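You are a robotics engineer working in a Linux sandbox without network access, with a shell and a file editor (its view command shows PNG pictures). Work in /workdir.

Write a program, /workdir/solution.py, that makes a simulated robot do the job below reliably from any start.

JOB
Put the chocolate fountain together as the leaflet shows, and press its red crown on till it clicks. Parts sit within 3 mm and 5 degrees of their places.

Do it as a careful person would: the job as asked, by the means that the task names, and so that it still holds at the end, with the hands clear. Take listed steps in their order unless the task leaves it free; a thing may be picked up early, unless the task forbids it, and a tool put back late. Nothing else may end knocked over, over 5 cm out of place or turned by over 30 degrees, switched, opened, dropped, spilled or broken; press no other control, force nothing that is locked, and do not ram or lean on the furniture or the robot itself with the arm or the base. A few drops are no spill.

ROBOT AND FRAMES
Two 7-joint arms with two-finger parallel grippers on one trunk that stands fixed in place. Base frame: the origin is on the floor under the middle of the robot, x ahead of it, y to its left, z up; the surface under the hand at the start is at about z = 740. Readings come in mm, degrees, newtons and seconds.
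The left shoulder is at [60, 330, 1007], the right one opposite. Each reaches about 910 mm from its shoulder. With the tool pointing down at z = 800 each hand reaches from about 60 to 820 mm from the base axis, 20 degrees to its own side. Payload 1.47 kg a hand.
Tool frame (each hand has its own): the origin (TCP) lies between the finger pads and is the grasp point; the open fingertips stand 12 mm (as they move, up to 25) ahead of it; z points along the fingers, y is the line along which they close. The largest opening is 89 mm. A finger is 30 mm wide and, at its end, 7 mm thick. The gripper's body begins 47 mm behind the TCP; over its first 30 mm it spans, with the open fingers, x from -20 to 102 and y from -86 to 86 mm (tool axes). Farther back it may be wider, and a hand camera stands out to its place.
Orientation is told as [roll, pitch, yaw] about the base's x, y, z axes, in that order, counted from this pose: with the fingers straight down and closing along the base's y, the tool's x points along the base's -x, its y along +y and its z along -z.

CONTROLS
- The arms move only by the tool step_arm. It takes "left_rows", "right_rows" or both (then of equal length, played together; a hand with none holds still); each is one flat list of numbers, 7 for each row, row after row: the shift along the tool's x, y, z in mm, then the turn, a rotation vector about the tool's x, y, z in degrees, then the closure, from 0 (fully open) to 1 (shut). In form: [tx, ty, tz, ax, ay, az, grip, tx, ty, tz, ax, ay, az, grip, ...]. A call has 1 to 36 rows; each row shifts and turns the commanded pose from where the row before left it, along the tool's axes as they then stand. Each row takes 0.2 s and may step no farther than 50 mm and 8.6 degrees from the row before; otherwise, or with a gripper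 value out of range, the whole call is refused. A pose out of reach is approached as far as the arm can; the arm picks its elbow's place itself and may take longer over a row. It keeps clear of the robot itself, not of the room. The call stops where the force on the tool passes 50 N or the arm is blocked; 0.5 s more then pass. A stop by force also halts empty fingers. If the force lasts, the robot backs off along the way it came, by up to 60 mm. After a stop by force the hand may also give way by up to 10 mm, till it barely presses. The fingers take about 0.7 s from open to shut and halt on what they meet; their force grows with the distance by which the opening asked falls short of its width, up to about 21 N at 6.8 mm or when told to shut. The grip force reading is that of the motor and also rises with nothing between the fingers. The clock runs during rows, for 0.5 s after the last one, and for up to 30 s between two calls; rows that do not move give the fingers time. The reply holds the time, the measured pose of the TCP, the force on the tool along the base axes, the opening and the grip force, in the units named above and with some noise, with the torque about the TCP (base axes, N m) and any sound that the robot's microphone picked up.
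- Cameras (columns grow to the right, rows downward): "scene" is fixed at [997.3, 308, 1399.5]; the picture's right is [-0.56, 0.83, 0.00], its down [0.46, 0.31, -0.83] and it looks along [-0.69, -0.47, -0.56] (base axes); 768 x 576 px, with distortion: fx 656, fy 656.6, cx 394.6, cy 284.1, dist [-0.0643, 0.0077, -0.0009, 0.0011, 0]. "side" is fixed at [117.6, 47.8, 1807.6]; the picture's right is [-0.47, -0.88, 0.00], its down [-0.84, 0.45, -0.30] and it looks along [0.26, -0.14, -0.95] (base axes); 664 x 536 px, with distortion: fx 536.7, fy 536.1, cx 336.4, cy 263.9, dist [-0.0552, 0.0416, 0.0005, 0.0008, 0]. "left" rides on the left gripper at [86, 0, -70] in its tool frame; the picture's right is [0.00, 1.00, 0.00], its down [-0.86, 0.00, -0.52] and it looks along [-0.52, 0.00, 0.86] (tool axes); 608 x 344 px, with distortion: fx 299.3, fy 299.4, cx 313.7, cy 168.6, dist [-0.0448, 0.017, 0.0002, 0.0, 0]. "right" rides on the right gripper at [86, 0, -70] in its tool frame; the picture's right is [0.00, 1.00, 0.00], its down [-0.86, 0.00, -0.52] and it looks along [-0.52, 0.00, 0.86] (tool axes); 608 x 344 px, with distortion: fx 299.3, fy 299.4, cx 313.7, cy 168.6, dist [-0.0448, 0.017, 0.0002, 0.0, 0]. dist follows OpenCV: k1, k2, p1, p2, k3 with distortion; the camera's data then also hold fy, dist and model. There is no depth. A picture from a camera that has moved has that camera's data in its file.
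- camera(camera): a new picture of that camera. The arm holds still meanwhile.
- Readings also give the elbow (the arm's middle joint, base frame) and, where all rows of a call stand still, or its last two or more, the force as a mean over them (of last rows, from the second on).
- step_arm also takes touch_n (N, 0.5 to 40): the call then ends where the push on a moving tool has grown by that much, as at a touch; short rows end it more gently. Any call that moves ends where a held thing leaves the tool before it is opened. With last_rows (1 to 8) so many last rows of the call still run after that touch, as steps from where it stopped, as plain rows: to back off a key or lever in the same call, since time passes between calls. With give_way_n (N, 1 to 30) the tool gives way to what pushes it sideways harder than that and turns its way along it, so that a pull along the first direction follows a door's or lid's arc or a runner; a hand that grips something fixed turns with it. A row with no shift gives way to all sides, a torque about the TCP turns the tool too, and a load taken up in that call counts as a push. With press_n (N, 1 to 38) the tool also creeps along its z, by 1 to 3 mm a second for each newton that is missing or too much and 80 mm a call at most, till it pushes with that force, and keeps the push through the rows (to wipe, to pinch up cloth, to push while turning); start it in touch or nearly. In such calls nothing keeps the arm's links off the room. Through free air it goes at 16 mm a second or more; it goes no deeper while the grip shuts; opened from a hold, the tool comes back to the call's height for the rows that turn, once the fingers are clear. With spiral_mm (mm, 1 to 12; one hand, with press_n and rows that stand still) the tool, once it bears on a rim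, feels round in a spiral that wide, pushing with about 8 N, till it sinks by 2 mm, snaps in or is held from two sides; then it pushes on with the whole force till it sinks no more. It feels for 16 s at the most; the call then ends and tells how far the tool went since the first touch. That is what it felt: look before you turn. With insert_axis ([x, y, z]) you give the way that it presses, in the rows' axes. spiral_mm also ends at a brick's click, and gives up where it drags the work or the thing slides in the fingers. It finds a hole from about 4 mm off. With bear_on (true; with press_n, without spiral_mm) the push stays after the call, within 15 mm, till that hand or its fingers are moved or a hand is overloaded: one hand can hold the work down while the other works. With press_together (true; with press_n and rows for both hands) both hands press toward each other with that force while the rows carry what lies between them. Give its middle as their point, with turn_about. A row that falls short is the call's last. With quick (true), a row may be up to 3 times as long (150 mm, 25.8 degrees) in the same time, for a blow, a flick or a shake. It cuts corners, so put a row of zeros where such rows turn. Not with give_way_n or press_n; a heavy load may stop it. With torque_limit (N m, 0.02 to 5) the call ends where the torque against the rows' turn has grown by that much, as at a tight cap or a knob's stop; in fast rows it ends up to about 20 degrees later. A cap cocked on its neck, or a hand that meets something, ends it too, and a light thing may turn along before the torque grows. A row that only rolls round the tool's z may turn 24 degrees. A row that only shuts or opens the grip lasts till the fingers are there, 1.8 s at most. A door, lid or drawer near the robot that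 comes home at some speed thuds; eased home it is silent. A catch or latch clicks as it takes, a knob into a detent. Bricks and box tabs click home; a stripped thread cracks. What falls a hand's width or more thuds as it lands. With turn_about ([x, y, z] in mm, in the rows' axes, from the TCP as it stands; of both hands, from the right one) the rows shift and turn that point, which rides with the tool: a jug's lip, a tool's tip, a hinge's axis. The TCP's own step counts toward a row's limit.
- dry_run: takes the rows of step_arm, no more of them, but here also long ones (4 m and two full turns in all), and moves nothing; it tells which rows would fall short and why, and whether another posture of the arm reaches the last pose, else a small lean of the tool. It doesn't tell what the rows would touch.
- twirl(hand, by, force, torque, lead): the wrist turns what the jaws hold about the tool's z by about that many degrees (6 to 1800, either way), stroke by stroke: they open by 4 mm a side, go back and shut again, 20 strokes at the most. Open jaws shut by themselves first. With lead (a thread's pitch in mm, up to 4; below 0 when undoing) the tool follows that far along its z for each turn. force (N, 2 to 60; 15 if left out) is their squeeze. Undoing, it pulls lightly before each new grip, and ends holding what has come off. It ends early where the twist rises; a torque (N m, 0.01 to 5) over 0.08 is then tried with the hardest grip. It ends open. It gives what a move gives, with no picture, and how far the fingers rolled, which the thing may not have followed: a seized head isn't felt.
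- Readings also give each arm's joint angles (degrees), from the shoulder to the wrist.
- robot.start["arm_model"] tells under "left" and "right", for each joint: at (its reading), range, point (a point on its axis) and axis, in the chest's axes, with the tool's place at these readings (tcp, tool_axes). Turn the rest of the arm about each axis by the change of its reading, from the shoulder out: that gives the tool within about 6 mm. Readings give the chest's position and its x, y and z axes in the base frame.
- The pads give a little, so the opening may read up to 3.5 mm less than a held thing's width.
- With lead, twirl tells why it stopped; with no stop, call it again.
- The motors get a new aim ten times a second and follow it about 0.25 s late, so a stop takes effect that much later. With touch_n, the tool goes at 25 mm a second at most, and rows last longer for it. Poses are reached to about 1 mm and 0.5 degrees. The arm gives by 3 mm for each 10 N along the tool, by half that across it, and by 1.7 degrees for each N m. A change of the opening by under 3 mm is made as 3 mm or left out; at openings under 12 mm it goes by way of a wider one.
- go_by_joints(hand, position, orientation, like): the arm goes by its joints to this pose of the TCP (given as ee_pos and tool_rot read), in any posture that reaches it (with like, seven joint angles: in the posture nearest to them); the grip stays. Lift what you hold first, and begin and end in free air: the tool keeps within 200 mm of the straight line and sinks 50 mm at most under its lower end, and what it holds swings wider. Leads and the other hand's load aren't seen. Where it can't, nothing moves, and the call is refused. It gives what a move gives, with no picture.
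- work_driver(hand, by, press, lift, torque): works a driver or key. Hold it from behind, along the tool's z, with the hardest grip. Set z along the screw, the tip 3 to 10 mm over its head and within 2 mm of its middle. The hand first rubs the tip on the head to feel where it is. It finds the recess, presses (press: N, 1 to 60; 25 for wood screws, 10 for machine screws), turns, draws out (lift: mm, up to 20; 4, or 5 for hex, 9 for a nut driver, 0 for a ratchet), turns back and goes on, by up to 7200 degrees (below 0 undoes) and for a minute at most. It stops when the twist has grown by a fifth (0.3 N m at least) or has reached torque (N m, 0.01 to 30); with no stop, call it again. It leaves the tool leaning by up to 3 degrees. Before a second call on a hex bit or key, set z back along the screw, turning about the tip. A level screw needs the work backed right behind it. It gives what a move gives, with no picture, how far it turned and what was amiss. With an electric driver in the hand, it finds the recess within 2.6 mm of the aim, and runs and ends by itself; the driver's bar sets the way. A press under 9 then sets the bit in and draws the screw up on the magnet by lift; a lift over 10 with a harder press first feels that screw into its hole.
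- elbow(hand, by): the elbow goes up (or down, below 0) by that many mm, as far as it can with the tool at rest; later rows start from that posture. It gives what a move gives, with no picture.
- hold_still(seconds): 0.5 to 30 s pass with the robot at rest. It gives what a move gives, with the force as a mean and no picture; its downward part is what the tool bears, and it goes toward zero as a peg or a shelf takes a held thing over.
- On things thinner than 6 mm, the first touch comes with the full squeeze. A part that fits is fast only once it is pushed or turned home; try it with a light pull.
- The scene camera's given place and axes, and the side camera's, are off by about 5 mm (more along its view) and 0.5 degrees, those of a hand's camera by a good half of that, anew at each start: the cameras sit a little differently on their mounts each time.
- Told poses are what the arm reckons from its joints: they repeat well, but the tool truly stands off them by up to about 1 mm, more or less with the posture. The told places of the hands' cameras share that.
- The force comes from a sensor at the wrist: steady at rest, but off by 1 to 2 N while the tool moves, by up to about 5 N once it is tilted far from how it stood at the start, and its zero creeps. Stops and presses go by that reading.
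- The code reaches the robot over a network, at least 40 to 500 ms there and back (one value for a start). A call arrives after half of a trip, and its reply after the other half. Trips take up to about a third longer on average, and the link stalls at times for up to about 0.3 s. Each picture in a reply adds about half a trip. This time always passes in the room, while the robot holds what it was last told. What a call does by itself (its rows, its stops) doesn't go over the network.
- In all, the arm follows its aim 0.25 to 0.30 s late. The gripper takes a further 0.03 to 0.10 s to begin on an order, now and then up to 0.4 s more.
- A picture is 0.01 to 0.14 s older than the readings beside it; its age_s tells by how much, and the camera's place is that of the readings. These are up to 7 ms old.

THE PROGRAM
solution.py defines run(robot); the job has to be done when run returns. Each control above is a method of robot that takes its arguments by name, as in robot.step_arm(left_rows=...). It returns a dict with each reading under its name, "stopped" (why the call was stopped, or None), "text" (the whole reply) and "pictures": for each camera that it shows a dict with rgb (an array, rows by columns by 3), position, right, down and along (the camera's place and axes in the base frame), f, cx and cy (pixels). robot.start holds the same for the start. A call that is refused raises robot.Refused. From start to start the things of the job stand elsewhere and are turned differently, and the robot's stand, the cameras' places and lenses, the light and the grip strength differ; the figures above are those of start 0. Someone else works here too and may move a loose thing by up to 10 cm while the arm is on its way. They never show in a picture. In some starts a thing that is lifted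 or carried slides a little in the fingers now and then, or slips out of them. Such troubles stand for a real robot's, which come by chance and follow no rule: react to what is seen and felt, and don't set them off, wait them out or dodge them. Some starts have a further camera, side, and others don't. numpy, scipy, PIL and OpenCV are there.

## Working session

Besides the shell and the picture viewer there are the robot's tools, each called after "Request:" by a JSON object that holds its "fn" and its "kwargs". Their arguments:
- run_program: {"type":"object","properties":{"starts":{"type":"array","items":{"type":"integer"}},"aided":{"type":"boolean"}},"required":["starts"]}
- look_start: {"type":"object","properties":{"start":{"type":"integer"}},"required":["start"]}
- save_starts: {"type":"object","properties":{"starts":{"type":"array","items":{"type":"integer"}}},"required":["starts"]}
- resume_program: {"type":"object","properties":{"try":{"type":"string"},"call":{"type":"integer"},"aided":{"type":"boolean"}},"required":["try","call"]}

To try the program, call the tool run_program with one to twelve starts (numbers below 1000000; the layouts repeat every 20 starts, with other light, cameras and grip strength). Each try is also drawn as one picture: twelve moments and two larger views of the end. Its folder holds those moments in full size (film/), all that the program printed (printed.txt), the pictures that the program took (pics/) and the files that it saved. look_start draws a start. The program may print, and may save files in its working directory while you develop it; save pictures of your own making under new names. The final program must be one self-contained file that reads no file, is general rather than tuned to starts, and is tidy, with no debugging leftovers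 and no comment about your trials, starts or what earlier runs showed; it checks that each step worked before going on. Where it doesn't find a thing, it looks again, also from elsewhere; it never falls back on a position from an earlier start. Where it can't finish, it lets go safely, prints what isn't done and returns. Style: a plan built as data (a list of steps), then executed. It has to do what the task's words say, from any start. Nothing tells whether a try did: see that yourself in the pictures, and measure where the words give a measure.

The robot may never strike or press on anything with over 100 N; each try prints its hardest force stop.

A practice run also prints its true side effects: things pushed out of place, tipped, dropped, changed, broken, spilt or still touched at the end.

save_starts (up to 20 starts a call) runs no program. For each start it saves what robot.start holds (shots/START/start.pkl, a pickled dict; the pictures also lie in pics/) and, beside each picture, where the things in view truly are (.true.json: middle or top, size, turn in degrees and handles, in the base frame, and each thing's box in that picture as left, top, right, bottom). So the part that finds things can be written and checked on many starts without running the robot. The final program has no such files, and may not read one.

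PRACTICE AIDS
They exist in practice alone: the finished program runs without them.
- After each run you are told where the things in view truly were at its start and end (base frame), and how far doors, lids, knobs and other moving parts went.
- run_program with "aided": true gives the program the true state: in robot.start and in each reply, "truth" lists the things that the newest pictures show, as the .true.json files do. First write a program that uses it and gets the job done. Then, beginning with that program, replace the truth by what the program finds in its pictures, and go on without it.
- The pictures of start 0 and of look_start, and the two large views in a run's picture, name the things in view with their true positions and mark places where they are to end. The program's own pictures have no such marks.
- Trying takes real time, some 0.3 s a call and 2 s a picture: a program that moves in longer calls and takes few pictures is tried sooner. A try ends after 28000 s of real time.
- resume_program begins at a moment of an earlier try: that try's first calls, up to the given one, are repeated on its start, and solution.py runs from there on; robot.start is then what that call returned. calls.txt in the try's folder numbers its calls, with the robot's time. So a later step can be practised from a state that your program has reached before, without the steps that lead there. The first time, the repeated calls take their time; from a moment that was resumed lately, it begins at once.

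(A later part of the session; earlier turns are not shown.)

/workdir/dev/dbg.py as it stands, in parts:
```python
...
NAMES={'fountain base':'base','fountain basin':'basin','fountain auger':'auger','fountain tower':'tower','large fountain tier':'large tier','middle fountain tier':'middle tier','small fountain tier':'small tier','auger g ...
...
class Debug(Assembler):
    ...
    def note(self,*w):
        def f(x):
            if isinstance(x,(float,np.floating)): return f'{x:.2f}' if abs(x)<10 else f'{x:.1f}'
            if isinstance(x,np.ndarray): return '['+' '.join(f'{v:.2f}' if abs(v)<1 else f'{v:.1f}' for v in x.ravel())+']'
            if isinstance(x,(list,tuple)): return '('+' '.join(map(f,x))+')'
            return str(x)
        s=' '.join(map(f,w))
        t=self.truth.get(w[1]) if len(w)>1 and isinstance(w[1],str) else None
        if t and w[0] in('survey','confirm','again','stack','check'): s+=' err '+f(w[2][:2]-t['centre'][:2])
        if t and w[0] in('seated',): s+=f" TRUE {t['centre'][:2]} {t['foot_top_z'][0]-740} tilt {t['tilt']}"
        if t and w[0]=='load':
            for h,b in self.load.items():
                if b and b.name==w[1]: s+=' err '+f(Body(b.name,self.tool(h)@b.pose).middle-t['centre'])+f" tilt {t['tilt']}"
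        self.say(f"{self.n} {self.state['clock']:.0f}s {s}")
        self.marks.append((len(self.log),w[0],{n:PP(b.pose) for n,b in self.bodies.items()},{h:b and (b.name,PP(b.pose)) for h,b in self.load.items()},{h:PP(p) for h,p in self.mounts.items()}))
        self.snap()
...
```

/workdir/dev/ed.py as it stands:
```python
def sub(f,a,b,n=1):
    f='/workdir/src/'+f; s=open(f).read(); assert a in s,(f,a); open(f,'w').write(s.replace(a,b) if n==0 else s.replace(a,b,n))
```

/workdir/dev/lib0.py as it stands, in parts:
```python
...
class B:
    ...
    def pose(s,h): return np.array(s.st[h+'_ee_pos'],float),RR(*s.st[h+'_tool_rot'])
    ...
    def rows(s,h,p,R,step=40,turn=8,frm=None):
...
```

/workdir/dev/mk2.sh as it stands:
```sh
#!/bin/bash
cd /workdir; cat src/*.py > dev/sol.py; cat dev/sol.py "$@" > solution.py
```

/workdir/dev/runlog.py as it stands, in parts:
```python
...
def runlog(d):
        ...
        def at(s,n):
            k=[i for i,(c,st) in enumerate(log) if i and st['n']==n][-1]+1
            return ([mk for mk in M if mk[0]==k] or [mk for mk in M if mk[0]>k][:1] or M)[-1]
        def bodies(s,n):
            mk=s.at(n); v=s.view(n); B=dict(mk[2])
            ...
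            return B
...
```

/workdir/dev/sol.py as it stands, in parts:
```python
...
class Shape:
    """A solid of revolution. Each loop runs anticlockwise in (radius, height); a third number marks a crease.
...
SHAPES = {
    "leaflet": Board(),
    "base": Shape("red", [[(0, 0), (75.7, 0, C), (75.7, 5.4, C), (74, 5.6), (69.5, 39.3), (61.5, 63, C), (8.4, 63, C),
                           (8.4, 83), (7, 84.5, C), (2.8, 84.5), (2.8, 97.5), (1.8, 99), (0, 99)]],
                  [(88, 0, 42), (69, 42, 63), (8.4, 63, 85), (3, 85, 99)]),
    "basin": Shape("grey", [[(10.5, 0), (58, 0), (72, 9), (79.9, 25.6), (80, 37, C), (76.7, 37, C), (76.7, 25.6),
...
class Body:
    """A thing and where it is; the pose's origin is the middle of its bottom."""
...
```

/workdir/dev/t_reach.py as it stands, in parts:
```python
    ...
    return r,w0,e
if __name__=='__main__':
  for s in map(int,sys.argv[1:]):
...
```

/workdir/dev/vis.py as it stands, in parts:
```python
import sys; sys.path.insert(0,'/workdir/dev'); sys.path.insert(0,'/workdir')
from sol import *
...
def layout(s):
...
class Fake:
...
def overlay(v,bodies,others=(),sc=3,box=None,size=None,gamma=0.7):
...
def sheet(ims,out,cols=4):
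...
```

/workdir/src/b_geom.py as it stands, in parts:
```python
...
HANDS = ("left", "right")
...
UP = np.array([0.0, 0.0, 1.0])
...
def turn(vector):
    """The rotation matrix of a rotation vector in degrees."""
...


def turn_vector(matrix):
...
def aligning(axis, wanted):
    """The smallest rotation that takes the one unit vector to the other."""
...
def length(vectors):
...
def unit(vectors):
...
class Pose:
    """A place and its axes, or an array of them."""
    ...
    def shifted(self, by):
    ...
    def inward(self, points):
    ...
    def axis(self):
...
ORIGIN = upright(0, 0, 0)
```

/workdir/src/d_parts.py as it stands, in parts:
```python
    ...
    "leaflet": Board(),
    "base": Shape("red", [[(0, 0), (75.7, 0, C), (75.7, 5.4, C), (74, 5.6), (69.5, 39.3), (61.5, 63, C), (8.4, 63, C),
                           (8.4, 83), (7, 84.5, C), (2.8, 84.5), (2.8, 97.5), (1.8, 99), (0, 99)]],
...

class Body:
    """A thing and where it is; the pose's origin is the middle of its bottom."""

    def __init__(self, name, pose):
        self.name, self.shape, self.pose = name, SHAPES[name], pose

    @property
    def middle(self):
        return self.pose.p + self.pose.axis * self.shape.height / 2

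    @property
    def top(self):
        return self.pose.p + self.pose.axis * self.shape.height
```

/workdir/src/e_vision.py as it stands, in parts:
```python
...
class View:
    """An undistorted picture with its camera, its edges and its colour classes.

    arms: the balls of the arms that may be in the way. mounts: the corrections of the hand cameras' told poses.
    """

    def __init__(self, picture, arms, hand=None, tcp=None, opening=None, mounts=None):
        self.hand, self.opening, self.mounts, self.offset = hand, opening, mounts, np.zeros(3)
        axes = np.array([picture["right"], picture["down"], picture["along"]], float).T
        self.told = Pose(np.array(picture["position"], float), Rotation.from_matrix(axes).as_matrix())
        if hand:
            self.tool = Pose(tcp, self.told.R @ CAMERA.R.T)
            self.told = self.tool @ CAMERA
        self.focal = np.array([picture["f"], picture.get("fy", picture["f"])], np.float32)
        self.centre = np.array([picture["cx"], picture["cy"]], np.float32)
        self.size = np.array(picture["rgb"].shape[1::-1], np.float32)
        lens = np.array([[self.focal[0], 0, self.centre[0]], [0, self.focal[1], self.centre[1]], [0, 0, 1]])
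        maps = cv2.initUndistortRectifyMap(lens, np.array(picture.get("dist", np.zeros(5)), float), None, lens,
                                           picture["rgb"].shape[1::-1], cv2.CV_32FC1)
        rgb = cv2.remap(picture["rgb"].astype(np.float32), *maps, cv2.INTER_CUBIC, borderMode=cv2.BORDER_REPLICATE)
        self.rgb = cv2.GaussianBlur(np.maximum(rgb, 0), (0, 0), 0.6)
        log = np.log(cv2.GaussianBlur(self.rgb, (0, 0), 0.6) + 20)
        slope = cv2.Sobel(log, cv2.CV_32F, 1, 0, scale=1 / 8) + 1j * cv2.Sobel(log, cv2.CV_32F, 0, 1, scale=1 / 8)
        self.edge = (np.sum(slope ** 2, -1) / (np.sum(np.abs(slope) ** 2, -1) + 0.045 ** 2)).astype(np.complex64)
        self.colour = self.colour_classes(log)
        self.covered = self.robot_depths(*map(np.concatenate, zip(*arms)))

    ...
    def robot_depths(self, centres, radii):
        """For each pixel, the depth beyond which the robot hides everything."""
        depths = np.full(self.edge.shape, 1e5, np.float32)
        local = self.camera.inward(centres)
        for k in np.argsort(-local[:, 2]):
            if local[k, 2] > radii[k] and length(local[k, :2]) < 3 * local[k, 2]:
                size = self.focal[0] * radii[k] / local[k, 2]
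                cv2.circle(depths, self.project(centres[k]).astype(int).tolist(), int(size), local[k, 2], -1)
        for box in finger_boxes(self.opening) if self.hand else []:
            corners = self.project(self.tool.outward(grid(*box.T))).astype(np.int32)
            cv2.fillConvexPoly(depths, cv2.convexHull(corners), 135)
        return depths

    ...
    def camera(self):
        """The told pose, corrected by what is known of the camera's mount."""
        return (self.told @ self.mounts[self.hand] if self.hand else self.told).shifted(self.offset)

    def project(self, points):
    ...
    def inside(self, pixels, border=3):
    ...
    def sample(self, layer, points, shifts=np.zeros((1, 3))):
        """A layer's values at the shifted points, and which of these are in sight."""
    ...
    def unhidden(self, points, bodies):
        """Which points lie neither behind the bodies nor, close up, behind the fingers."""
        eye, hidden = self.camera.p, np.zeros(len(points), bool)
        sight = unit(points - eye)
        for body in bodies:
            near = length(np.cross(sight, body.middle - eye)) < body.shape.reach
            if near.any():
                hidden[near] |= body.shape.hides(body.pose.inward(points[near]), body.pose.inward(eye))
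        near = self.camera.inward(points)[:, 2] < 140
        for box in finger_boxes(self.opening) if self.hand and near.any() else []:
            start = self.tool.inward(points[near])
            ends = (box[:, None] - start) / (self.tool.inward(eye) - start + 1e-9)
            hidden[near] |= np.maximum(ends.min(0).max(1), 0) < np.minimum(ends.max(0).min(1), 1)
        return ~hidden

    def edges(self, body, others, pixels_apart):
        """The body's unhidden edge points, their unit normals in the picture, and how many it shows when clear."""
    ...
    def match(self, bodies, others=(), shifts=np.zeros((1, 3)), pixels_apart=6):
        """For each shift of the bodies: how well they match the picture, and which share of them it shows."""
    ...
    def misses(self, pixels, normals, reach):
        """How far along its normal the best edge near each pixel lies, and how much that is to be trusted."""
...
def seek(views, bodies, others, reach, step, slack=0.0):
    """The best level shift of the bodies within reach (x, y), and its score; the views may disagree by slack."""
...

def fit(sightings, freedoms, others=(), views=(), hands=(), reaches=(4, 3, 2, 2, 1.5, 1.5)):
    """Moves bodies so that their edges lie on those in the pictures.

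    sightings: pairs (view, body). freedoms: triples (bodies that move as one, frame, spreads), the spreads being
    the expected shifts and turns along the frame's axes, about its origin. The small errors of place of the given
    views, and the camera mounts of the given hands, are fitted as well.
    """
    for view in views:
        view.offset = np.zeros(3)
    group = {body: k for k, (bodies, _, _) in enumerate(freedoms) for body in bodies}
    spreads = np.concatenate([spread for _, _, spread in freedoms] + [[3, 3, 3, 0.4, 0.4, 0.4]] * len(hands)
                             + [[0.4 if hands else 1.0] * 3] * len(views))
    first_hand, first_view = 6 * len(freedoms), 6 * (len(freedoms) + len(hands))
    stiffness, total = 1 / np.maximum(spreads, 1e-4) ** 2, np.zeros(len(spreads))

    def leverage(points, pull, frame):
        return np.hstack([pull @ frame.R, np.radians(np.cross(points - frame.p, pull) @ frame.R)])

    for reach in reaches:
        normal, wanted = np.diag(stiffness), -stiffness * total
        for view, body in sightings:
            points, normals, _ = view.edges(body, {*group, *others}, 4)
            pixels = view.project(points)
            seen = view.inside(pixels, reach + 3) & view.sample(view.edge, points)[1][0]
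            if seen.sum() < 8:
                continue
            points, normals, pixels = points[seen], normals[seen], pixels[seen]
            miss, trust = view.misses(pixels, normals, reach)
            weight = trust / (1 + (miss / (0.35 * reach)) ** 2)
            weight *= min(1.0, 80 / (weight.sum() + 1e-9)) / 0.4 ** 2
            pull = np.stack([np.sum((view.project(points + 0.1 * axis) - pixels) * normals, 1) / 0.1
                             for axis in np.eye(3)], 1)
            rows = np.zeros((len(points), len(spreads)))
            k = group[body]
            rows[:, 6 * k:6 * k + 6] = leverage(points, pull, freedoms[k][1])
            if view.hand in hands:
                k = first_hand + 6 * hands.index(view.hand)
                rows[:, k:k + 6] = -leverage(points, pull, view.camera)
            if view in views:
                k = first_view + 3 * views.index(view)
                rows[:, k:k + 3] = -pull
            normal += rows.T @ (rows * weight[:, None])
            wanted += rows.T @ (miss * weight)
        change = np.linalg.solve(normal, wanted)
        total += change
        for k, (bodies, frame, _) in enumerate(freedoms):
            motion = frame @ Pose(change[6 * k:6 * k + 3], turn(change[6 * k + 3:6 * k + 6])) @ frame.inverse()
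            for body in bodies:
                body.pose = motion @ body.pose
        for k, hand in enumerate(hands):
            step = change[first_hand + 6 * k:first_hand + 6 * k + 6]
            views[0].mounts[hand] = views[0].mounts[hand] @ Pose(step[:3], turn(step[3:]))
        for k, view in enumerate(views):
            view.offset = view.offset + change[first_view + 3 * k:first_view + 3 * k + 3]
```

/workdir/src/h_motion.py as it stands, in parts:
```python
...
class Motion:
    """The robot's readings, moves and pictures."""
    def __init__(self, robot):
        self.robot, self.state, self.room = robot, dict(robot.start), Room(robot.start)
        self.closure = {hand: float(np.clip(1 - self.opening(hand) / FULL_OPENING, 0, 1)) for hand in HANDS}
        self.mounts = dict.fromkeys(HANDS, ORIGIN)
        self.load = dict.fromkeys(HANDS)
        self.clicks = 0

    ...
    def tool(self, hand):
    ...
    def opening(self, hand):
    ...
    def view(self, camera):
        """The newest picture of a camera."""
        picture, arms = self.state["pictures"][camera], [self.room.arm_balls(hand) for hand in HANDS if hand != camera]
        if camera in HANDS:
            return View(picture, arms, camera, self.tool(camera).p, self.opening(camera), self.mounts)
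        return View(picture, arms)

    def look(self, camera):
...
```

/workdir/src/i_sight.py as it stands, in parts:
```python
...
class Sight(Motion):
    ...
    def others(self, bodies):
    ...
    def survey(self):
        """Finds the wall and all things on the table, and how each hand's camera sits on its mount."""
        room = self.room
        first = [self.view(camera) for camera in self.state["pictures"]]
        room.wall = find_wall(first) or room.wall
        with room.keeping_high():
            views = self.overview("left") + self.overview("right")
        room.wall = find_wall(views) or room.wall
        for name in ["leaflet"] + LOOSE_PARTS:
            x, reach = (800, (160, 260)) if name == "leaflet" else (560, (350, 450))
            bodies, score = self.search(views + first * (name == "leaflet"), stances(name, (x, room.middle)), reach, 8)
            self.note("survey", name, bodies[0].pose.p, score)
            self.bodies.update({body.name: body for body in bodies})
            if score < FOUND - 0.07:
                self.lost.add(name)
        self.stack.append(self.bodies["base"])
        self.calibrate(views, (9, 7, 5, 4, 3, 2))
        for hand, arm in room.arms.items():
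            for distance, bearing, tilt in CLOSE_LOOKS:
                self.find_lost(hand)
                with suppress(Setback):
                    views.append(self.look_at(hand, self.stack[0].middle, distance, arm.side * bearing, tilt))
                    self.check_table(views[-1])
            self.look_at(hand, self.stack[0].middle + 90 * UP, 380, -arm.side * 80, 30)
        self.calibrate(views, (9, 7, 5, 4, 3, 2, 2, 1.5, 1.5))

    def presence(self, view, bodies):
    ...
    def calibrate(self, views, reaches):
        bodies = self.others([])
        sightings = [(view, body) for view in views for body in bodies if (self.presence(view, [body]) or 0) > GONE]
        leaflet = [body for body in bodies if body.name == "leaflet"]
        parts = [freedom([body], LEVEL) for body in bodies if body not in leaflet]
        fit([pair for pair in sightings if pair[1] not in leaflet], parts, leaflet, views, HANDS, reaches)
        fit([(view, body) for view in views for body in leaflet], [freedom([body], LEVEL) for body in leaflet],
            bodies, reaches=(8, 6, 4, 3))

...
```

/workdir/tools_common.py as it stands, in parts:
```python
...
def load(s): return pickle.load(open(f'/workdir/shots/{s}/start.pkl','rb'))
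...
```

```bash
cd /workdir; python - <<'E'
import sys; sys.path.insert(0,'/workdir/dev')
from ed import sub
sub('e_vision.py','''    arms: the balls of the arms that may be in the way. mounts: the corrections of the hand cameras' told poses.''','''    arms: the balls of the arms that may be in the way. mounts: the corrections of the cameras' told poses.''')
sub('e_vision.py','''    def __init__(self, picture, arms, hand=None, tcp=None, opening=None, mounts=None):
        self.hand, self.opening, self.mounts, self.offset = hand, opening, mounts, np.zeros(3)
''','''    def __init__(self, name, picture, arms, mounts, tcp=None, opening=None):
        self.name, self.mounts, self.opening, self.offset = name, mounts, opening, np.zeros(3)
''')
sub('e_vision.py','        if hand:\n','        if name in HANDS:\n')
sub('e_vision.py','if self.hand else []','if self.name in HANDS else []')
sub('e_vision.py','if self.hand and near.any()','if self.name in HANDS and near.any()')
sub('e_vision.py','(self.told @ self.mounts[self.hand] if self.hand else self.told).shifted','(self.told @ self.mounts[self.name]).shifted')
sub('e_vision.py','views=(), hands=(), reaches','views=(), cameras=(), reaches')
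sub('e_vision.py','and the camera mounts of the given hands, are','and the mounts of the given cameras, are')
sub('e_vision.py','''    group = {body: k for k, (bodies, _, _) in enumerate(freedoms) for body in bodies}
    spreads = np.concatenate([spread for _, _, spread in freedoms] + [[3, 3, 3, 0.4, 0.4, 0.4]] * len(hands)
                             + [[0.4 if hands else 1.0] * 3] * len(views))
    first_hand, first_view = 6 * len(freedoms), 6 * (len(freedoms) + len(hands))
''','''    others = {*others, *(body for bodies, _, _ in freedoms for body in bodies)}
    spreads = np.concatenate([spread for _, _, spread in freedoms]
                             + [np.repeat([3, 0.4] if name in HANDS else [8, 0.7], 3) for name in cameras]
                             + [[0.4 if cameras else 1.2] * 3] * len(views))
    first_camera, first_view = 6 * len(freedoms), 6 * (len(freedoms) + len(cameras))
''')
sub('e_vision.py','view.edges(body, {*group, *others}, 4)','view.edges(body, others, 4)')
sub('e_vision.py','''            k = group[body]
            rows[:, 6 * k:6 * k + 6] = leverage(points, pull, freedoms[k][1])
            if view.hand in hands:
                k = first_hand + 6 * hands.index(view.hand)
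''','''            for k, (bodies, frame, _) in enumerate(freedoms):
                if body in bodies:
                    rows[:, 6 * k:6 * k + 6] = leverage(points, pull, frame)
            if view.name in cameras:
                k = first_camera + 6 * cameras.index(view.name)
''')
sub('e_vision.py','''        for k, hand in enumerate(hands):
            step = change[first_hand + 6 * k:first_hand + 6 * k + 6]
            views[0].mounts[hand] = views[0].mounts[hand] @ Pose(step[:3], turn(step[3:]))
''','''        for name, step in zip(cameras, change[first_camera:first_view].reshape(-1, 6)):
            views[0].mounts[name] = views[0].mounts[name] @ Pose(step[:3], turn(step[3:]))
''')
sub('h_motion.py','dict.fromkeys(HANDS, ORIGIN)','dict.fromkeys([*HANDS, "scene", "side"], ORIGIN)')
sub('h_motion.py','View(picture, arms, camera, self.tool(camera).p, self.opening(camera), self.mounts)','View(camera, picture, arms, self.mounts, self.tool(camera).p, self.opening(camera))')
sub('h_motion.py','View(picture, arms)','View(camera, picture, arms, self.mounts)')
sub('i_sight.py','parts, leaflet, views, HANDS, reaches)','parts, leaflet, views, [*HANDS, "scene"], reaches)')
sub('i_sight.py','''        self.calibrate(views, (9, 7, 5, 4, 3, 2, 2, 1.5, 1.5))
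''','''        scene = self.look("scene")
        shift = seek([scene], self.stack + self.others(self.stack), [], (30, 30), 2.5)[0]
        self.mounts["scene"] = Pose(-shift @ scene.told.R, np.eye(3))
        self.calibrate(views + [scene], (6, 5, 4, 3, 2, 2, 1.5, 1.5))
''')
E
bash dev/mk2.sh; python - <<'E'
import sys; sys.path.insert(0,'/workdir/dev')
from vis import *
from tools_common import load
for s in range(20):
    st=load(s); B=layout(s); m=Motion(Fake(st)); v=m.view('scene'); p=B['base'].pose.p
    d=p+100*UP-v.camera.p
    vis=[bool(v.unhidden((p+z*UP)[None],[B['leaflet']])[0]) for z in (0,60,100,200)]
    print(s,v.camera.p.round(),'dist %.0f bearing %.0f elev %.0f mm/px %.2f'%(length(d),np.degrees(np.arctan2(d[1],d[0])),np.degrees(np.arcsin(-d[2]/length(d))),length(d)/v.focal[0]),v.project(p+240*UP).round(),v.size,sum(vis))
E
```

```text
0 [ 997.  308. 1400.] dist 933 bearing -148 elev 37 mm/px 1.42 [414. 232.] [768. 576.] 4
1 [ 829.  468. 1518.] dist 924 bearing -120 elev 47 mm/px 1.35 [315. 264.] [768. 576.] 4
2 [ 928. -318. 1666.] dist 1013 bearing 148 elev 55 mm/px 1.81 [400. 194.] [768. 576.] 4
3 [1032.   82. 1589.] dist 933 bearing -165 elev 53 mm/px 1.34 [430. 262.] [768. 576.] 4Traceback (most recent call last):
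  File "<stdin>", line 7, in <module>
KeyError: 'leaflet'
```

```bash
cd /workdir; cat > dev/shapes.py <<'E'
# refine the shapes' corners from run logs (aided): joint least squares, run-specific unknowns eliminated
from runlog import *
def items(run):
    r=runlog(run); out=[]; B={}
    for n,c in r.ns:
        if c not in HANDS or n>260: continue
        v=r.view(n,c); mk=r.at(n); held={b.name for b in mk[3].values() if b}; here=[]
        for t in v.st['truth']:
            name=NAMES.get(t['name'])
            if not name or name in held or t['tilt']>0: continue
            z=t['foot_top_z'][0]; key=(name,round(t['centre'][0]/6),round(t['centre'][1]/6),round(z/6),len(mk[2]) if z>760 else 0)
            if key not in B:
                R=mk[2][name].pose.R if name in mk[2] else np.eye(3)
                B[key]=Body(name,Pose(np.array([*t['centre'][:2],z],float),aligning(R[:,2],UP)@R)); B[key].true=B[key].pose.p.copy()
            here.append(B[key])
        oth=here+[b for nm,b in r.bodies(n).items() if nm in held or nm=='leaflet']
        v=r.view(n,c); v.oth=oth
        for b in here:
            sc,sh=v.match([b],oth)
            if sh[0]>0.3 and sc[0]>0.22: out.append((v,b))
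    return r,out
def corners(shape):
    # index of the next corner in the loop
    ends=shape.start+shape.run
    return [int(np.argmin(length(shape.start-e))) for e in ends]
IDX={}; N=0
for name,sh in SHAPES.items():
    if name!='leaflet': IDX[name]=N; N+=2*len(sh.start)
def rows_for(v,b,reach):
    points,normals,_=v.edges(b,v.oth,4); px=v.project(points)
    seen=v.inside(px,reach+3)&v.sample(v.edge,points)[1][0]
    if seen.sum()<8: return None
    points,normals,px=points[seen],normals[seen],px[seen]
    miss,trust=v.misses(px,normals,reach); w=trust/(1+(miss/(0.35*reach))**2); w*=min(1,80/(w.sum()+1e-9))/0.16
    pull=np.stack([np.sum((v.project(points+0.1*a)-px)*normals,1)/0.1 for a in np.eye(3)],1)
    loc=b.pose.inward(points); rz=np.stack([length(loc[:,:2]),loc[:,2]],1); sh=b.shape
    t=np.clip(np.sum((rz[:,None]-sh.start)*sh.run,-1)/np.sum(sh.run**2,-1),0,1); d=length(rz[:,None]-sh.start-t[...,None]*sh.run); k=d.argmin(1); i=np.arange(len(k))
    ok=d[i,k]<0.2; t=t[i,k]; nx=np.array(corners(sh))[k]
    rad=unit(loc*[1,1,0])@b.pose.R.T; J=np.zeros((len(k),N)); o=IDX[b.name]
    for c,wt in((k,1-t),(nx,t)):
        J[i,o+2*c]+=ok*wt*np.sum(pull*rad,1); J[i,o+2*c+1]+=ok*wt*pull[:,2]
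    return points,pull,miss,w,J
def solve(data,reach,sig):
    HS=np.eye(N)/sig**2; gS=-TOT/sig**2; parts=[]; rms=[]
    for r,sight in data:
        V=list(dict.fromkeys(v for v,_ in sight)); Bs=list(dict.fromkeys(b for _,b in sight))
        M=12+3*len(Bs)+6*len(V); H=np.zeros((M+N,M+N)); g=np.zeros(M+N)
        lev=lambda p,pull,f:np.hstack([pull@f.R,np.radians(np.cross(p-f.p,pull)@f.R)])
        for v,b in sight:
            q=rows_for(v,b,reach)
            if q is None: continue
            p,pull,miss,w,J=q; a=6*HANDS.index(v.name); c=12+3*Bs.index(b); e=12+3*len(Bs)+6*V.index(v)
            ix=np.r_[a:a+6,c:c+3,e:e+3,M:M+N]; A=np.hstack([-lev(p,pull,v.camera),pull,-pull,J])
            H[np.ix_(ix,ix)]+=A.T@(A*w[:,None]); g[ix]+=A.T@(miss*w); rms.append(np.sqrt(np.sum(w*miss**2)/w.sum()))
        cur=np.concatenate([np.r_[r.motion.mounts[h].p,turn_vector(r.motion.mounts[h].R)] for h in HANDS]+[b.pose.p-b.true for b in Bs]+[np.r_[v.offset,0,0,0] for v in V])
        sp=np.concatenate([[3,3,3,.4,.4,.4]]*2+[[.5,.5,.02 if b.true[2]<741 else .3] for b in Bs]+[[.5]*6]*len(V))
        H[np.arange(M),np.arange(M)]+=1/sp**2; g[:M]-=cur/sp**2
        K=np.linalg.solve(H[:M,:M],np.column_stack([H[:M,M:],g[:M]])); HS+=H[M:,M:]-H[M:,:M]@K[:,:-1]; gS+=g[M:]-H[M:,:M]@K[:,-1]; parts.append((r,V,Bs,K))
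    ds=np.linalg.solve(HS,gS); sd=np.sqrt(np.diag(np.linalg.inv(HS)))
    for r,V,Bs,K in parts:
        x=K[:,-1]-K[:,:-1]@ds
        for k,h in enumerate(HANDS): r.motion.mounts[h]=r.motion.mounts[h]@Pose(x[6*k:6*k+3],turn(x[6*k+3:6*k+6]))
        for k,b in enumerate(Bs): b.pose=b.pose.shifted(x[12+3*k:15+3*k])
        for k,v in enumerate(V): v.offset=v.offset+x[12+3*len(Bs)+6*k:][:3]
    TOT[:]+=ds
    for name,o in IDX.items():
        sh=SHAPES[name]; nx=corners(sh); sh.start=sh.start+ds[o:o+2*len(nx)].reshape(-1,2)*(sh.start[:,:1]>0); sh.run=sh.start[nx]-sh.start
    print('reach',reach,'rms',np.mean(rms)); return sd
TOT=np.zeros(N)
if __name__=='__main__':
    data=[]
    for run in sys.argv[1:]:
        r,s=items(run); V=list(dict.fromkeys(v for v,_ in s))
        keep=set(V[:14]+V[14::3]); s=[(v,b) for v,b in s if v in keep]
        for v in keep: v.colour=None
        r.raw=None; data.append((r,s)); print(run,len(keep),len(s))
    m0=[{h:p for h,p in r.motion.mounts.items()} for r,_ in data]
    for reach,sig in((3,1e-3),(3,.7),(2,.7),(2,.7),(1.5,.7),(1.5,.7)): sd=solve(data,reach,sig)
    for name,o in IDX.items():
        sh=SHAPES[name]; print(name,' '.join(f"({c[0]:.1f},{c[1]:.1f}|{TOT[o+2*k]:+.2f},{TOT[o+2*k+1]:+.2f})" for k,c in enumerate(sh.start) if min(sd[o+2*k:o+2*k+2])<0.3))
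    for (r,s),m in zip(data,m0):
        print([np.r_[r.motion.mounts[h].p-m[h].p,turn_vector(m[h].R.T@r.motion.mounts[h].R)] for h in HANDS],'off sd',np.std([v.offset for v,_ in s],0))
E
cd dev; time python shapes.py 016_start27 016_start21 016_start22 013_start20
```

```text
016_start27 34 165
016_start21 33 144
016_start22 30 143
013_start20 22 110
reach 3 rms 0.7702631913460852
reach 3 rms 0.651435804421117
reach 2 rms 0.4625217041814359
reach 2 rms 0.4392186465344479
reach 1.5 rms 0.37089727048731647
reach 1.5 rms 0.3634318340788416
base (74.6,-1.5|-1.08,-1.51) (76.0,4.9|+0.31,-0.54) (74.8,5.8|+0.78,+0.23) (69.8,38.4|+0.28,-0.90) (61.7,61.4|+0.17,-1.58) (8.5,62.3|+0.12,-0.68) (8.1,82.1|-0.34,-0.89) (7.0,84.1|+0.01,-0.42) (2.8,84.3|+0.02,-0.17) (2.7,97.0|-0.09,-0.54) (2.0,98.6|+0.17,-0.43)
basin (57.2,0.3|-0.77,+0.34) (76.0,13.2|+4.03,+4.17) (81.1,23.9|+1.20,-1.66) (80.0,37.7|-0.02,+0.71) (78.2,36.2|+1.55,-0.84) (77.9,26.6|+1.17,+0.97) (12.2,2.9|-0.20,-1.06) (12.5,16.7|+0.06,-2.47) (10.2,20.6|-0.31,-1.06) (9.4,21.2|+0.11,-0.50) (9.8,0.7|+0.54,-0.60)
auger (11.6,-1.7|-0.25,-1.72) (11.9,4.3|+0.08,+0.35) (4.7,135.8|-0.30,-1.18) (3.1,137.3|+0.09,+0.28) (2.7,151.3|-0.32,-0.67)
tower (26.0,0.4|+0.92,+0.39) (25.6,61.9|+0.53,+1.88) (22.5,59.5|+0.15,-0.46) (22.6,94.0|+0.20,+0.00) (20.0,94.4|+0.47,+0.43) (19.6,126.5|+0.07,-1.53) (17.1,126.6|+0.51,-1.43) (16.6,159.8|-0.04,-0.17) (13.1,160.0|-0.06,-0.02)
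large tier (59.7,0.1|+0.71,+0.07) (56.8,6.7|+0.48,-0.12) (46.9,16.0|+0.66,-0.20) (27.7,22.1|+0.09,-0.04) (27.9,34.0|+0.35,-0.01) (23.3,34.1|+0.21,+0.12) (23.5,20.2|+0.42,-0.44)
middle tier (49.7,0.2|+0.52,+0.17) (45.6,7.5|-0.54,+0.89) (40.0,13.7|+1.95,-1.29) (24.6,18.7|-0.03,-0.33) (24.8,31.0|+0.19,+0.04) (20.2,31.3|+0.11,+0.28) (20.7,17.1|+0.56,-0.60)
small tier (39.8,0.1|+0.53,+0.05) (34.0,11.2|+0.50,-0.22) (21.9,16.2|+0.17,-0.11) (22.0,27.9|+0.29,-0.13) (17.4,28.2|+0.25,+0.16) (17.7,14.0|+0.62,-0.88)
crown (19.2,-0.7|-0.38,-0.72) (19.9,9.9|+0.34,+0.14) (27.4,12.6|-0.25,-0.61) (27.4,29.5|-0.24,-0.52) (25.5,30.4|+0.68,+0.37) (24.8,16.5|-0.04,+1.45) (13.1,15.5|+0.12,+0.48) (13.2,15.2|+0.20,+3.17) (17.5,0.5|+0.50,-0.47)
guide (20.3,0.4|+0.25,+0.44) (23.8,1.0|-0.05,+1.05) (24.4,2.5|+0.62,-1.32) (19.6,2.9|-0.35,-0.90) (7.4,1.1|-0.35,+1.15) (7.4,30.0|-0.37,-1.48) (5.9,32.5|+0.01,-0.50)
peg (31.8,-0.1|-0.01,-0.10) (31.8,8.8|-0.02,-0.92)
[array([ 0.54, -0.77, -0.99, -0.1 , -0.12,  0.1 ]), array([ 0.02, -0.72, -1.41, -0.09, -0.05,  0.02])] off sd [0.3  0.46 0.4 ]
[array([ 1.24, -0.66, -1.97, -0.12, -0.13,  0.01]), array([ 0.32,  0.02, -1.78,  0.  , -0.15,  0.11])] off sd [0.27 0.31 0.28]
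[array([ 0.3 , -1.65, -1.09, -0.26, -0.02,  0.09]), array([ 1.23, -1.85, -1.17, -0.22, -0.21,  0.04])] off sd [0.42 0.55 0.43]
[array([-0.08, -0.77, -0.49, -0.06,  0.06, -0.11]), array([ 0.05,  0.31, -1.  ,  0.03, -0.01, -0.11])] off sd [0.28 0.3  0.2 ]
real	0m51.656s
user	1m2.132s
sys	0m2.539s
```

```bash
cd /workdir; python - <<'E'
import sys; sys.path.insert(0,'/workdir/dev')
s=open('src/d_parts.py').read()
s=s[:s.index('    "base": Shape(')]+'''    "base": Shape("red", [[(0, 0), (76, 0, C), (76, 5, C), (74.7, 5.4), (69.8, 38.8), (61.6, 62, C), (8.3, 62, C),
                           (8.3, 82.5), (7, 84.2, C), (2.8, 84.2), (2.8, 97.2), (1.9, 98.8), (0, 98.8)]],
                  [(88, 0, 42), (69, 42, 63), (8.4, 63, 85), (3, 85, 99)]),
    "basin": Shape("grey", [[(10.5, 0), (58, 0), (69, 4.5), (77, 13.5), (80.2, 25), (80.2, 37.2, C), (78, 37.2),
                             (78, 26, C), (74, 14), (66, 6), (57, 3), (12.3, 3, C), (12.3, 18.5), (10.3, 21, C),
                             (9.3, 21, C), (9.3, 1.3)]],
                   [(76, 0, 10), (81, 10, 37)]),
    "auger": Shape("any", [[(3.5, 0), (11.8, 0, C), (11.8, 4), (7.5, 16), (4.8, 16), (4.8, 136.5, C), (2.9, 136.5),
                            (2.9, 152), (1.5, 154), (0, 154), (0, 14), (3.5, 14)]],
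                   [(12, 0, 139), (3, 139, 154)], helix=(11.7, 12, 135, 17.5)),
    "tower": Shape("grey", [[(14, 0), (25.6, 0, C), (25.6, 61, C), (22.6, 61, C), (22.6, 94, C), (19.7, 94, C),
                             (19.7, 127, C), (16.7, 127, C), (16.7, 160, C), (13.1, 160, C), (13.1, 1)]],
                   [(26, 0, 61), (23, 61, 94), (20, 94, 127), (17, 127, 160)], mirror=110),
    "large tier": Shape("grey", [[(59.7, 0, C), (56.8, 6.7), (46.9, 16), (27.8, 22, C), (27.8, 34, C), (23.3, 34, C),
                                  (23.3, 20.3, C), (43, 14), (53, 6), (56, 0)]],
                        [(60, 0, 12), (48, 12, 21), (28, 21, 34)]),
    "middle tier": Shape("grey", [[(49.7, 0, C), (46.3, 6.8), (39.3, 14), (24.8, 19, C), (24.8, 31, C), (20.3, 31, C),
                                   (20.3, 17.3, C), (35, 12), (43, 6), (46, 0)]],
                         [(50, 0, 11), (40, 11, 18), (25, 18, 31)]),
    "small tier": Shape("grey", [[(39.8, 0, C), (34, 11.2, C), (21.9, 16, C), (21.9, 28, C), (17.3, 28, C),
                                  (17.3, 14.3, C), (31, 8), (36, 0)]],
                        [(40, 0, 12), (22, 12, 28)]),
    "crown": Shape("red", [[(18, 0), (19.7, 0, C), (19.7, 9.9, C), (27.5, 13, C), (27.5, 30, C), (25.2, 30, C),
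                            (25, 16, C), (13.1, 16, C), (13.1, 12), (17, 12), (17, 1)]],
                   [(20, 0, 10), (28, 10, 30)]),
    "guide": Shape("grey", [[(20, 0, C), (24, 0, C), (24, 3.3, C), (20, 3.3, C)],
                            [(4, 0), (7.6, 0), (7.6, 31), (5.9, 32.8, C), (0, 32.8), (0, 20), (4, 20)]],
                   [(24, 0, 4), (8, 4, 33)]),
    "peg": Shape("any", [[(0, 0), (31.8, 0, C), (31.8, 9.3, C), (0, 9.3)]], [(32, 0, 10), (3, 10, 24)]),
'''+s[s.index('}\n\n\nclass Body'):]
open('src/d_parts.py','w').write(s)
E
bash dev/mk2.sh; cd dev; cat > /tmp/a.py <<'E'
import sys; sys.path.insert(0,'/workdir/dev')
import shapes
from shapes import *
r,s=items('016_start27'); V=list(dict.fromkeys(v for v,_ in s)); keep=set(V[:30]); s=[(v,b) for v,b in s if v in keep]
for reach in (3,2,2,1.5): solve([(r,s)],reach,1e-3)
ims=[]
for name,cnt in(('base',4),('basin',4),('tower',4)):
    L=sorted([(length(v.camera.p-b.middle),k) for k,(v,b) in enumerate(s) if b.name==name and v.match([b],v.oth)[1][0]>0.6])
    for d,k in [L[i] for i in (0,1,3,6)]:
        v,b=s[k]; ims.append(overlay(v,[b],v.oth,size=400))
sheet(ims,'/tmp/o.png',4)
E
python /tmp/a.py
```

```text
reach 3 rms 0.6674701129760995
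reach 2 rms 0.4767273275406314
reach 2 rms 0.45669540081470855
reach 1.5 rms 0.38522336314920363
```

View /tmp/o.png

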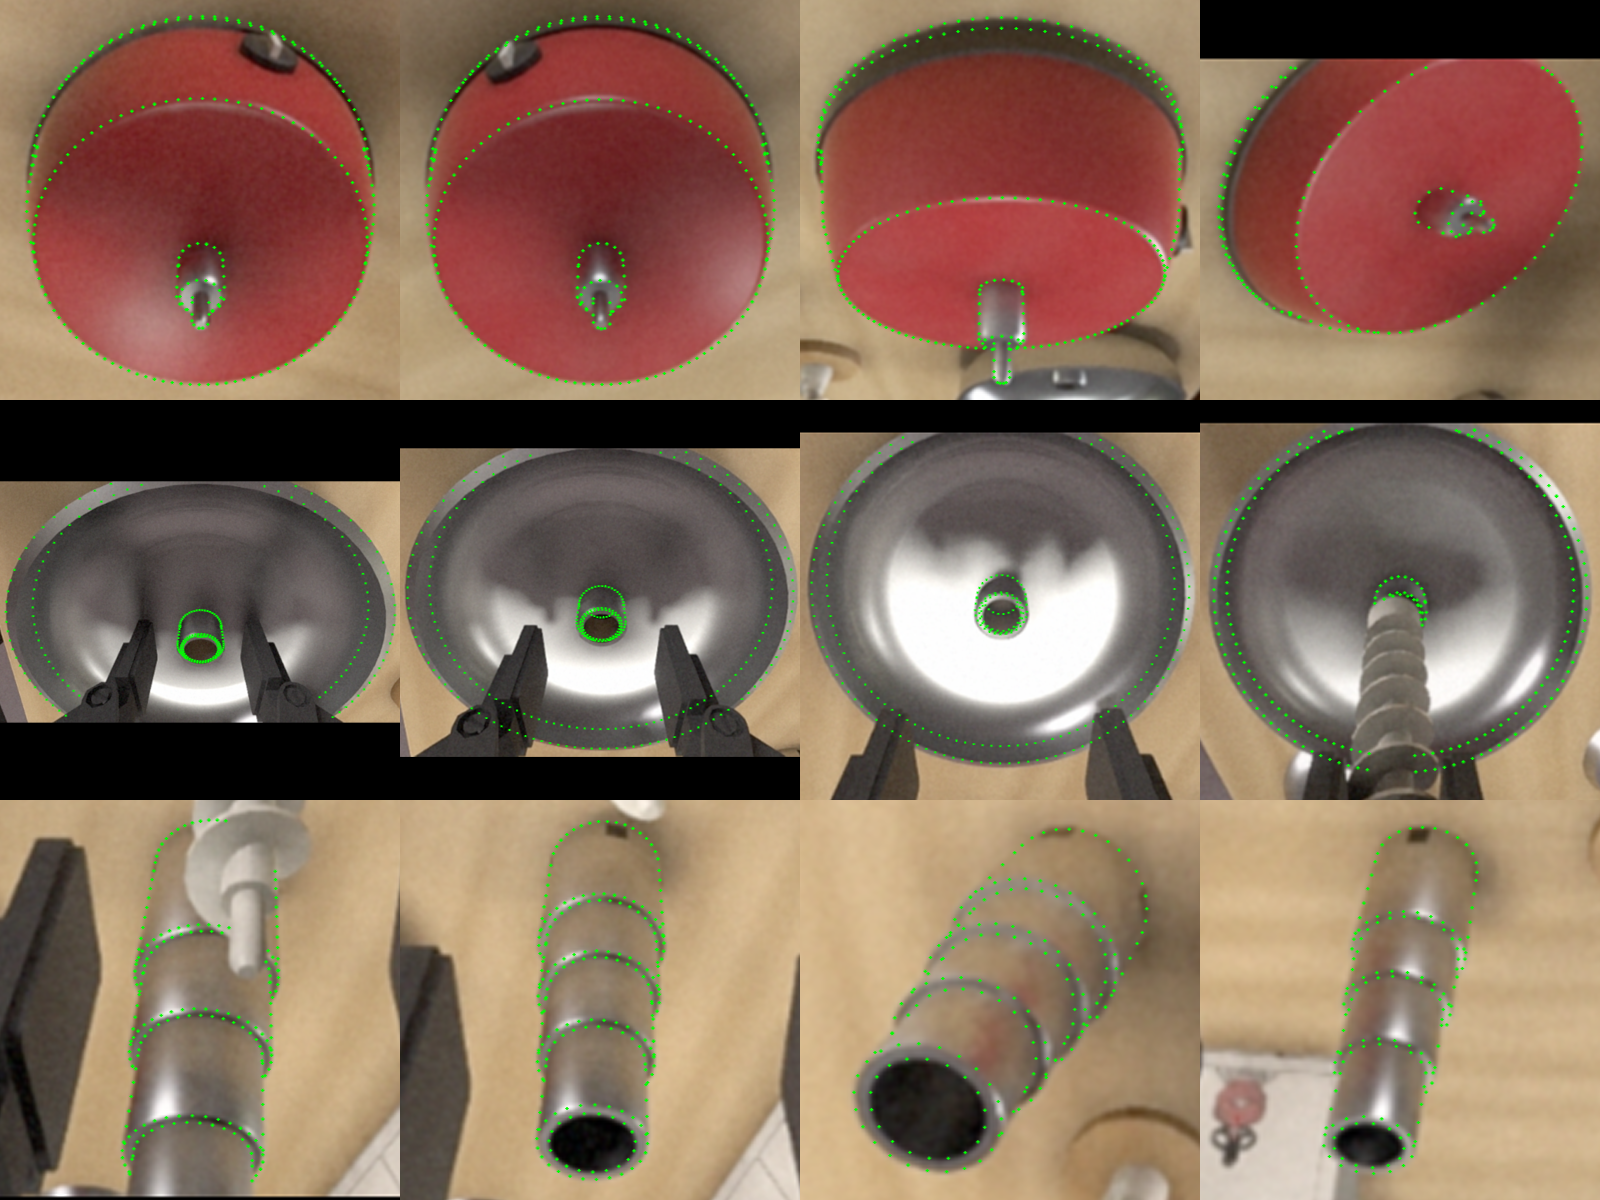

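```bash
cd /workdir; python - <<'E'
import sys; sys.path.insert(0,'/workdir/dev')
from ed import sub
sub('d_parts.py','(76, 0, C), (76, 5, C), (74.7, 5.4), (69.8, 38.8)','(76, 0, C), (76, 10), (74, 12, C), (69.8, 38.8)')
sub('d_parts.py','''(77, 13.5), (80.2, 25), (80.2, 37.2, C), (78, 37.2),
                             (78, 26, C), (74, 14)''','''(77, 13.5), (81, 25), (81.3, 37, C), (77.3, 37, C),
                             (77, 26), (73, 14)''')
E
bash dev/mk2.sh; cd dev; cat >> shapes.py <<'E'
    r,s=data[0]; ims=[]
    for name in('base','basin'):
        L=sorted([(length(v.camera.p-b.middle),k) for k,(v,b) in enumerate(s) if b.name==name and v.sample(v.edge,b.middle[None])[1].all() and v.camera.axis[2]>-0.6 ])[:2]+sorted([(length(v.camera.p-b.middle),k) for k,(v,b) in enumerate(s) if b.name==name and v.sample(v.edge,b.middle[None])[1].all()])[1:2]
        for d,k in L: v,b=s[k]; ims.append(overlay(v,[b],v.oth,size=530))
    sheet(ims,'/tmp/o.png',3)
E
python shapes.py 016_start27 016_start21 016_start22 013_start20 | tail -15
```

```text
reach 1.5 rms 0.3415878925610576
base (74.8,-1.3|-1.15,-1.29) (76.0,13.2|+0.01,+3.18) (73.7,12.7|-0.33,+0.65) (69.6,38.5|-0.17,-0.30) (61.6,61.1|+0.05,-0.86) (8.5,62.1|+0.24,+0.12) (8.0,81.8|-0.29,-0.67) (7.0,83.8|+0.03,-0.39) (2.8,83.9|-0.01,-0.33) (2.7,96.5|-0.06,-0.66) (2.1,98.1|+0.16,-0.70)
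basin (69.6,7.4|+0.57,+2.90) (78.4,16.4|+1.35,+2.90) (81.6,27.2|+0.65,+2.18) (82.9,35.5|+1.63,-1.50) (78.7,36.9|+1.39,-0.11) (78.2,26.3|+1.16,+0.33) (12.7,3.5|+0.40,+0.51) (12.2,17.3|-0.09,-1.20) (10.2,20.3|-0.14,-0.74) (9.0,21.2|-0.35,+0.18) (9.2,1.0|-0.06,-0.30)
auger (11.5,-1.7|-0.26,-1.69) (11.8,4.4|-0.00,+0.43) (4.8,135.7|-0.04,-0.82) (3.0,136.8|+0.10,+0.26) (2.7,151.2|-0.24,-0.81)
tower (26.0,-0.0|+0.42,-0.02) (25.6,61.6|+0.04,+0.63) (22.7,61.1|+0.07,+0.12) (22.6,93.8|-0.00,-0.23) (19.9,94.0|+0.17,-0.03) (19.6,125.8|-0.12,-1.16) (17.0,126.1|+0.33,-0.94) (16.5,159.7|-0.19,-0.27) (13.1,159.8|+0.03,-0.19)
large tier (59.7,-0.1|+0.01,-0.15) (56.8,6.4|-0.05,-0.26) (46.9,15.8|-0.01,-0.23) (27.7,21.9|-0.09,-0.15) (27.9,33.8|+0.14,-0.23) (23.3,33.9|+0.01,-0.10) (23.5,19.9|+0.20,-0.37)
middle tier (49.7,-0.2|+0.02,-0.19) (45.4,7.2|-0.92,+0.43) (40.4,13.0|+1.11,-1.02) (24.6,18.3|-0.20,-0.71) (24.8,30.6|+0.02,-0.40) (20.2,31.0|-0.08,-0.05) (20.7,16.7|+0.38,-0.59)
small tier (39.8,-0.2|+0.00,-0.23) (34.0,10.9|-0.01,-0.28) (21.9,16.0|+0.01,-0.04) (22.0,27.6|+0.09,-0.41) (17.4,27.9|+0.05,-0.11) (17.7,13.7|+0.41,-0.57)
crown (19.2,-1.1|-0.45,-1.06) (19.9,9.6|+0.24,-0.30) (27.4,12.3|-0.13,-0.73) (27.3,29.2|-0.23,-0.77) (25.6,30.1|+0.35,+0.12) (24.8,16.1|-0.22,+0.10) (13.1,15.2|+0.02,-0.84) (13.2,14.7|+0.14,+2.72) (17.4,0.3|+0.39,-0.73)
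guide (20.2,0.1|+0.23,+0.09) (23.8,0.7|-0.19,+0.72) (24.4,2.1|+0.44,-1.23) (19.6,2.3|-0.41,-0.95) (7.5,0.8|-0.13,+0.85) (7.4,29.5|-0.16,-1.48) (5.9,32.1|+0.03,-0.70)
peg (31.9,-0.6|+0.07,-0.61) (31.7,8.2|-0.11,-1.12)
[array([ 0.61, -1.15, -0.52, -0.12, -0.1 ,  0.1 ]), array([ 0.01, -0.86, -1.05, -0.08, -0.04, -0.02])] off sd [0.23 0.42 0.33]
[array([ 1.25, -0.58, -1.77, -0.08, -0.11,  0.01]), array([ 0.11,  0.18, -1.39,  0.04, -0.13,  0.1 ])] off sd [0.25 0.32 0.32]
[array([ 0.23, -1.72, -1.2 , -0.26,  0.  ,  0.07]), array([ 1.28, -2.  , -0.95, -0.18, -0.23, -0.01])] off sd [0.36 0.48 0.49]
[array([-0.28, -0.66, -0.53, -0.02,  0.1 , -0.11]), array([-0.02,  0.18, -0.7 ,  0.05,  0.01, -0.13])] off sd [0.27 0.31 0.23]
```

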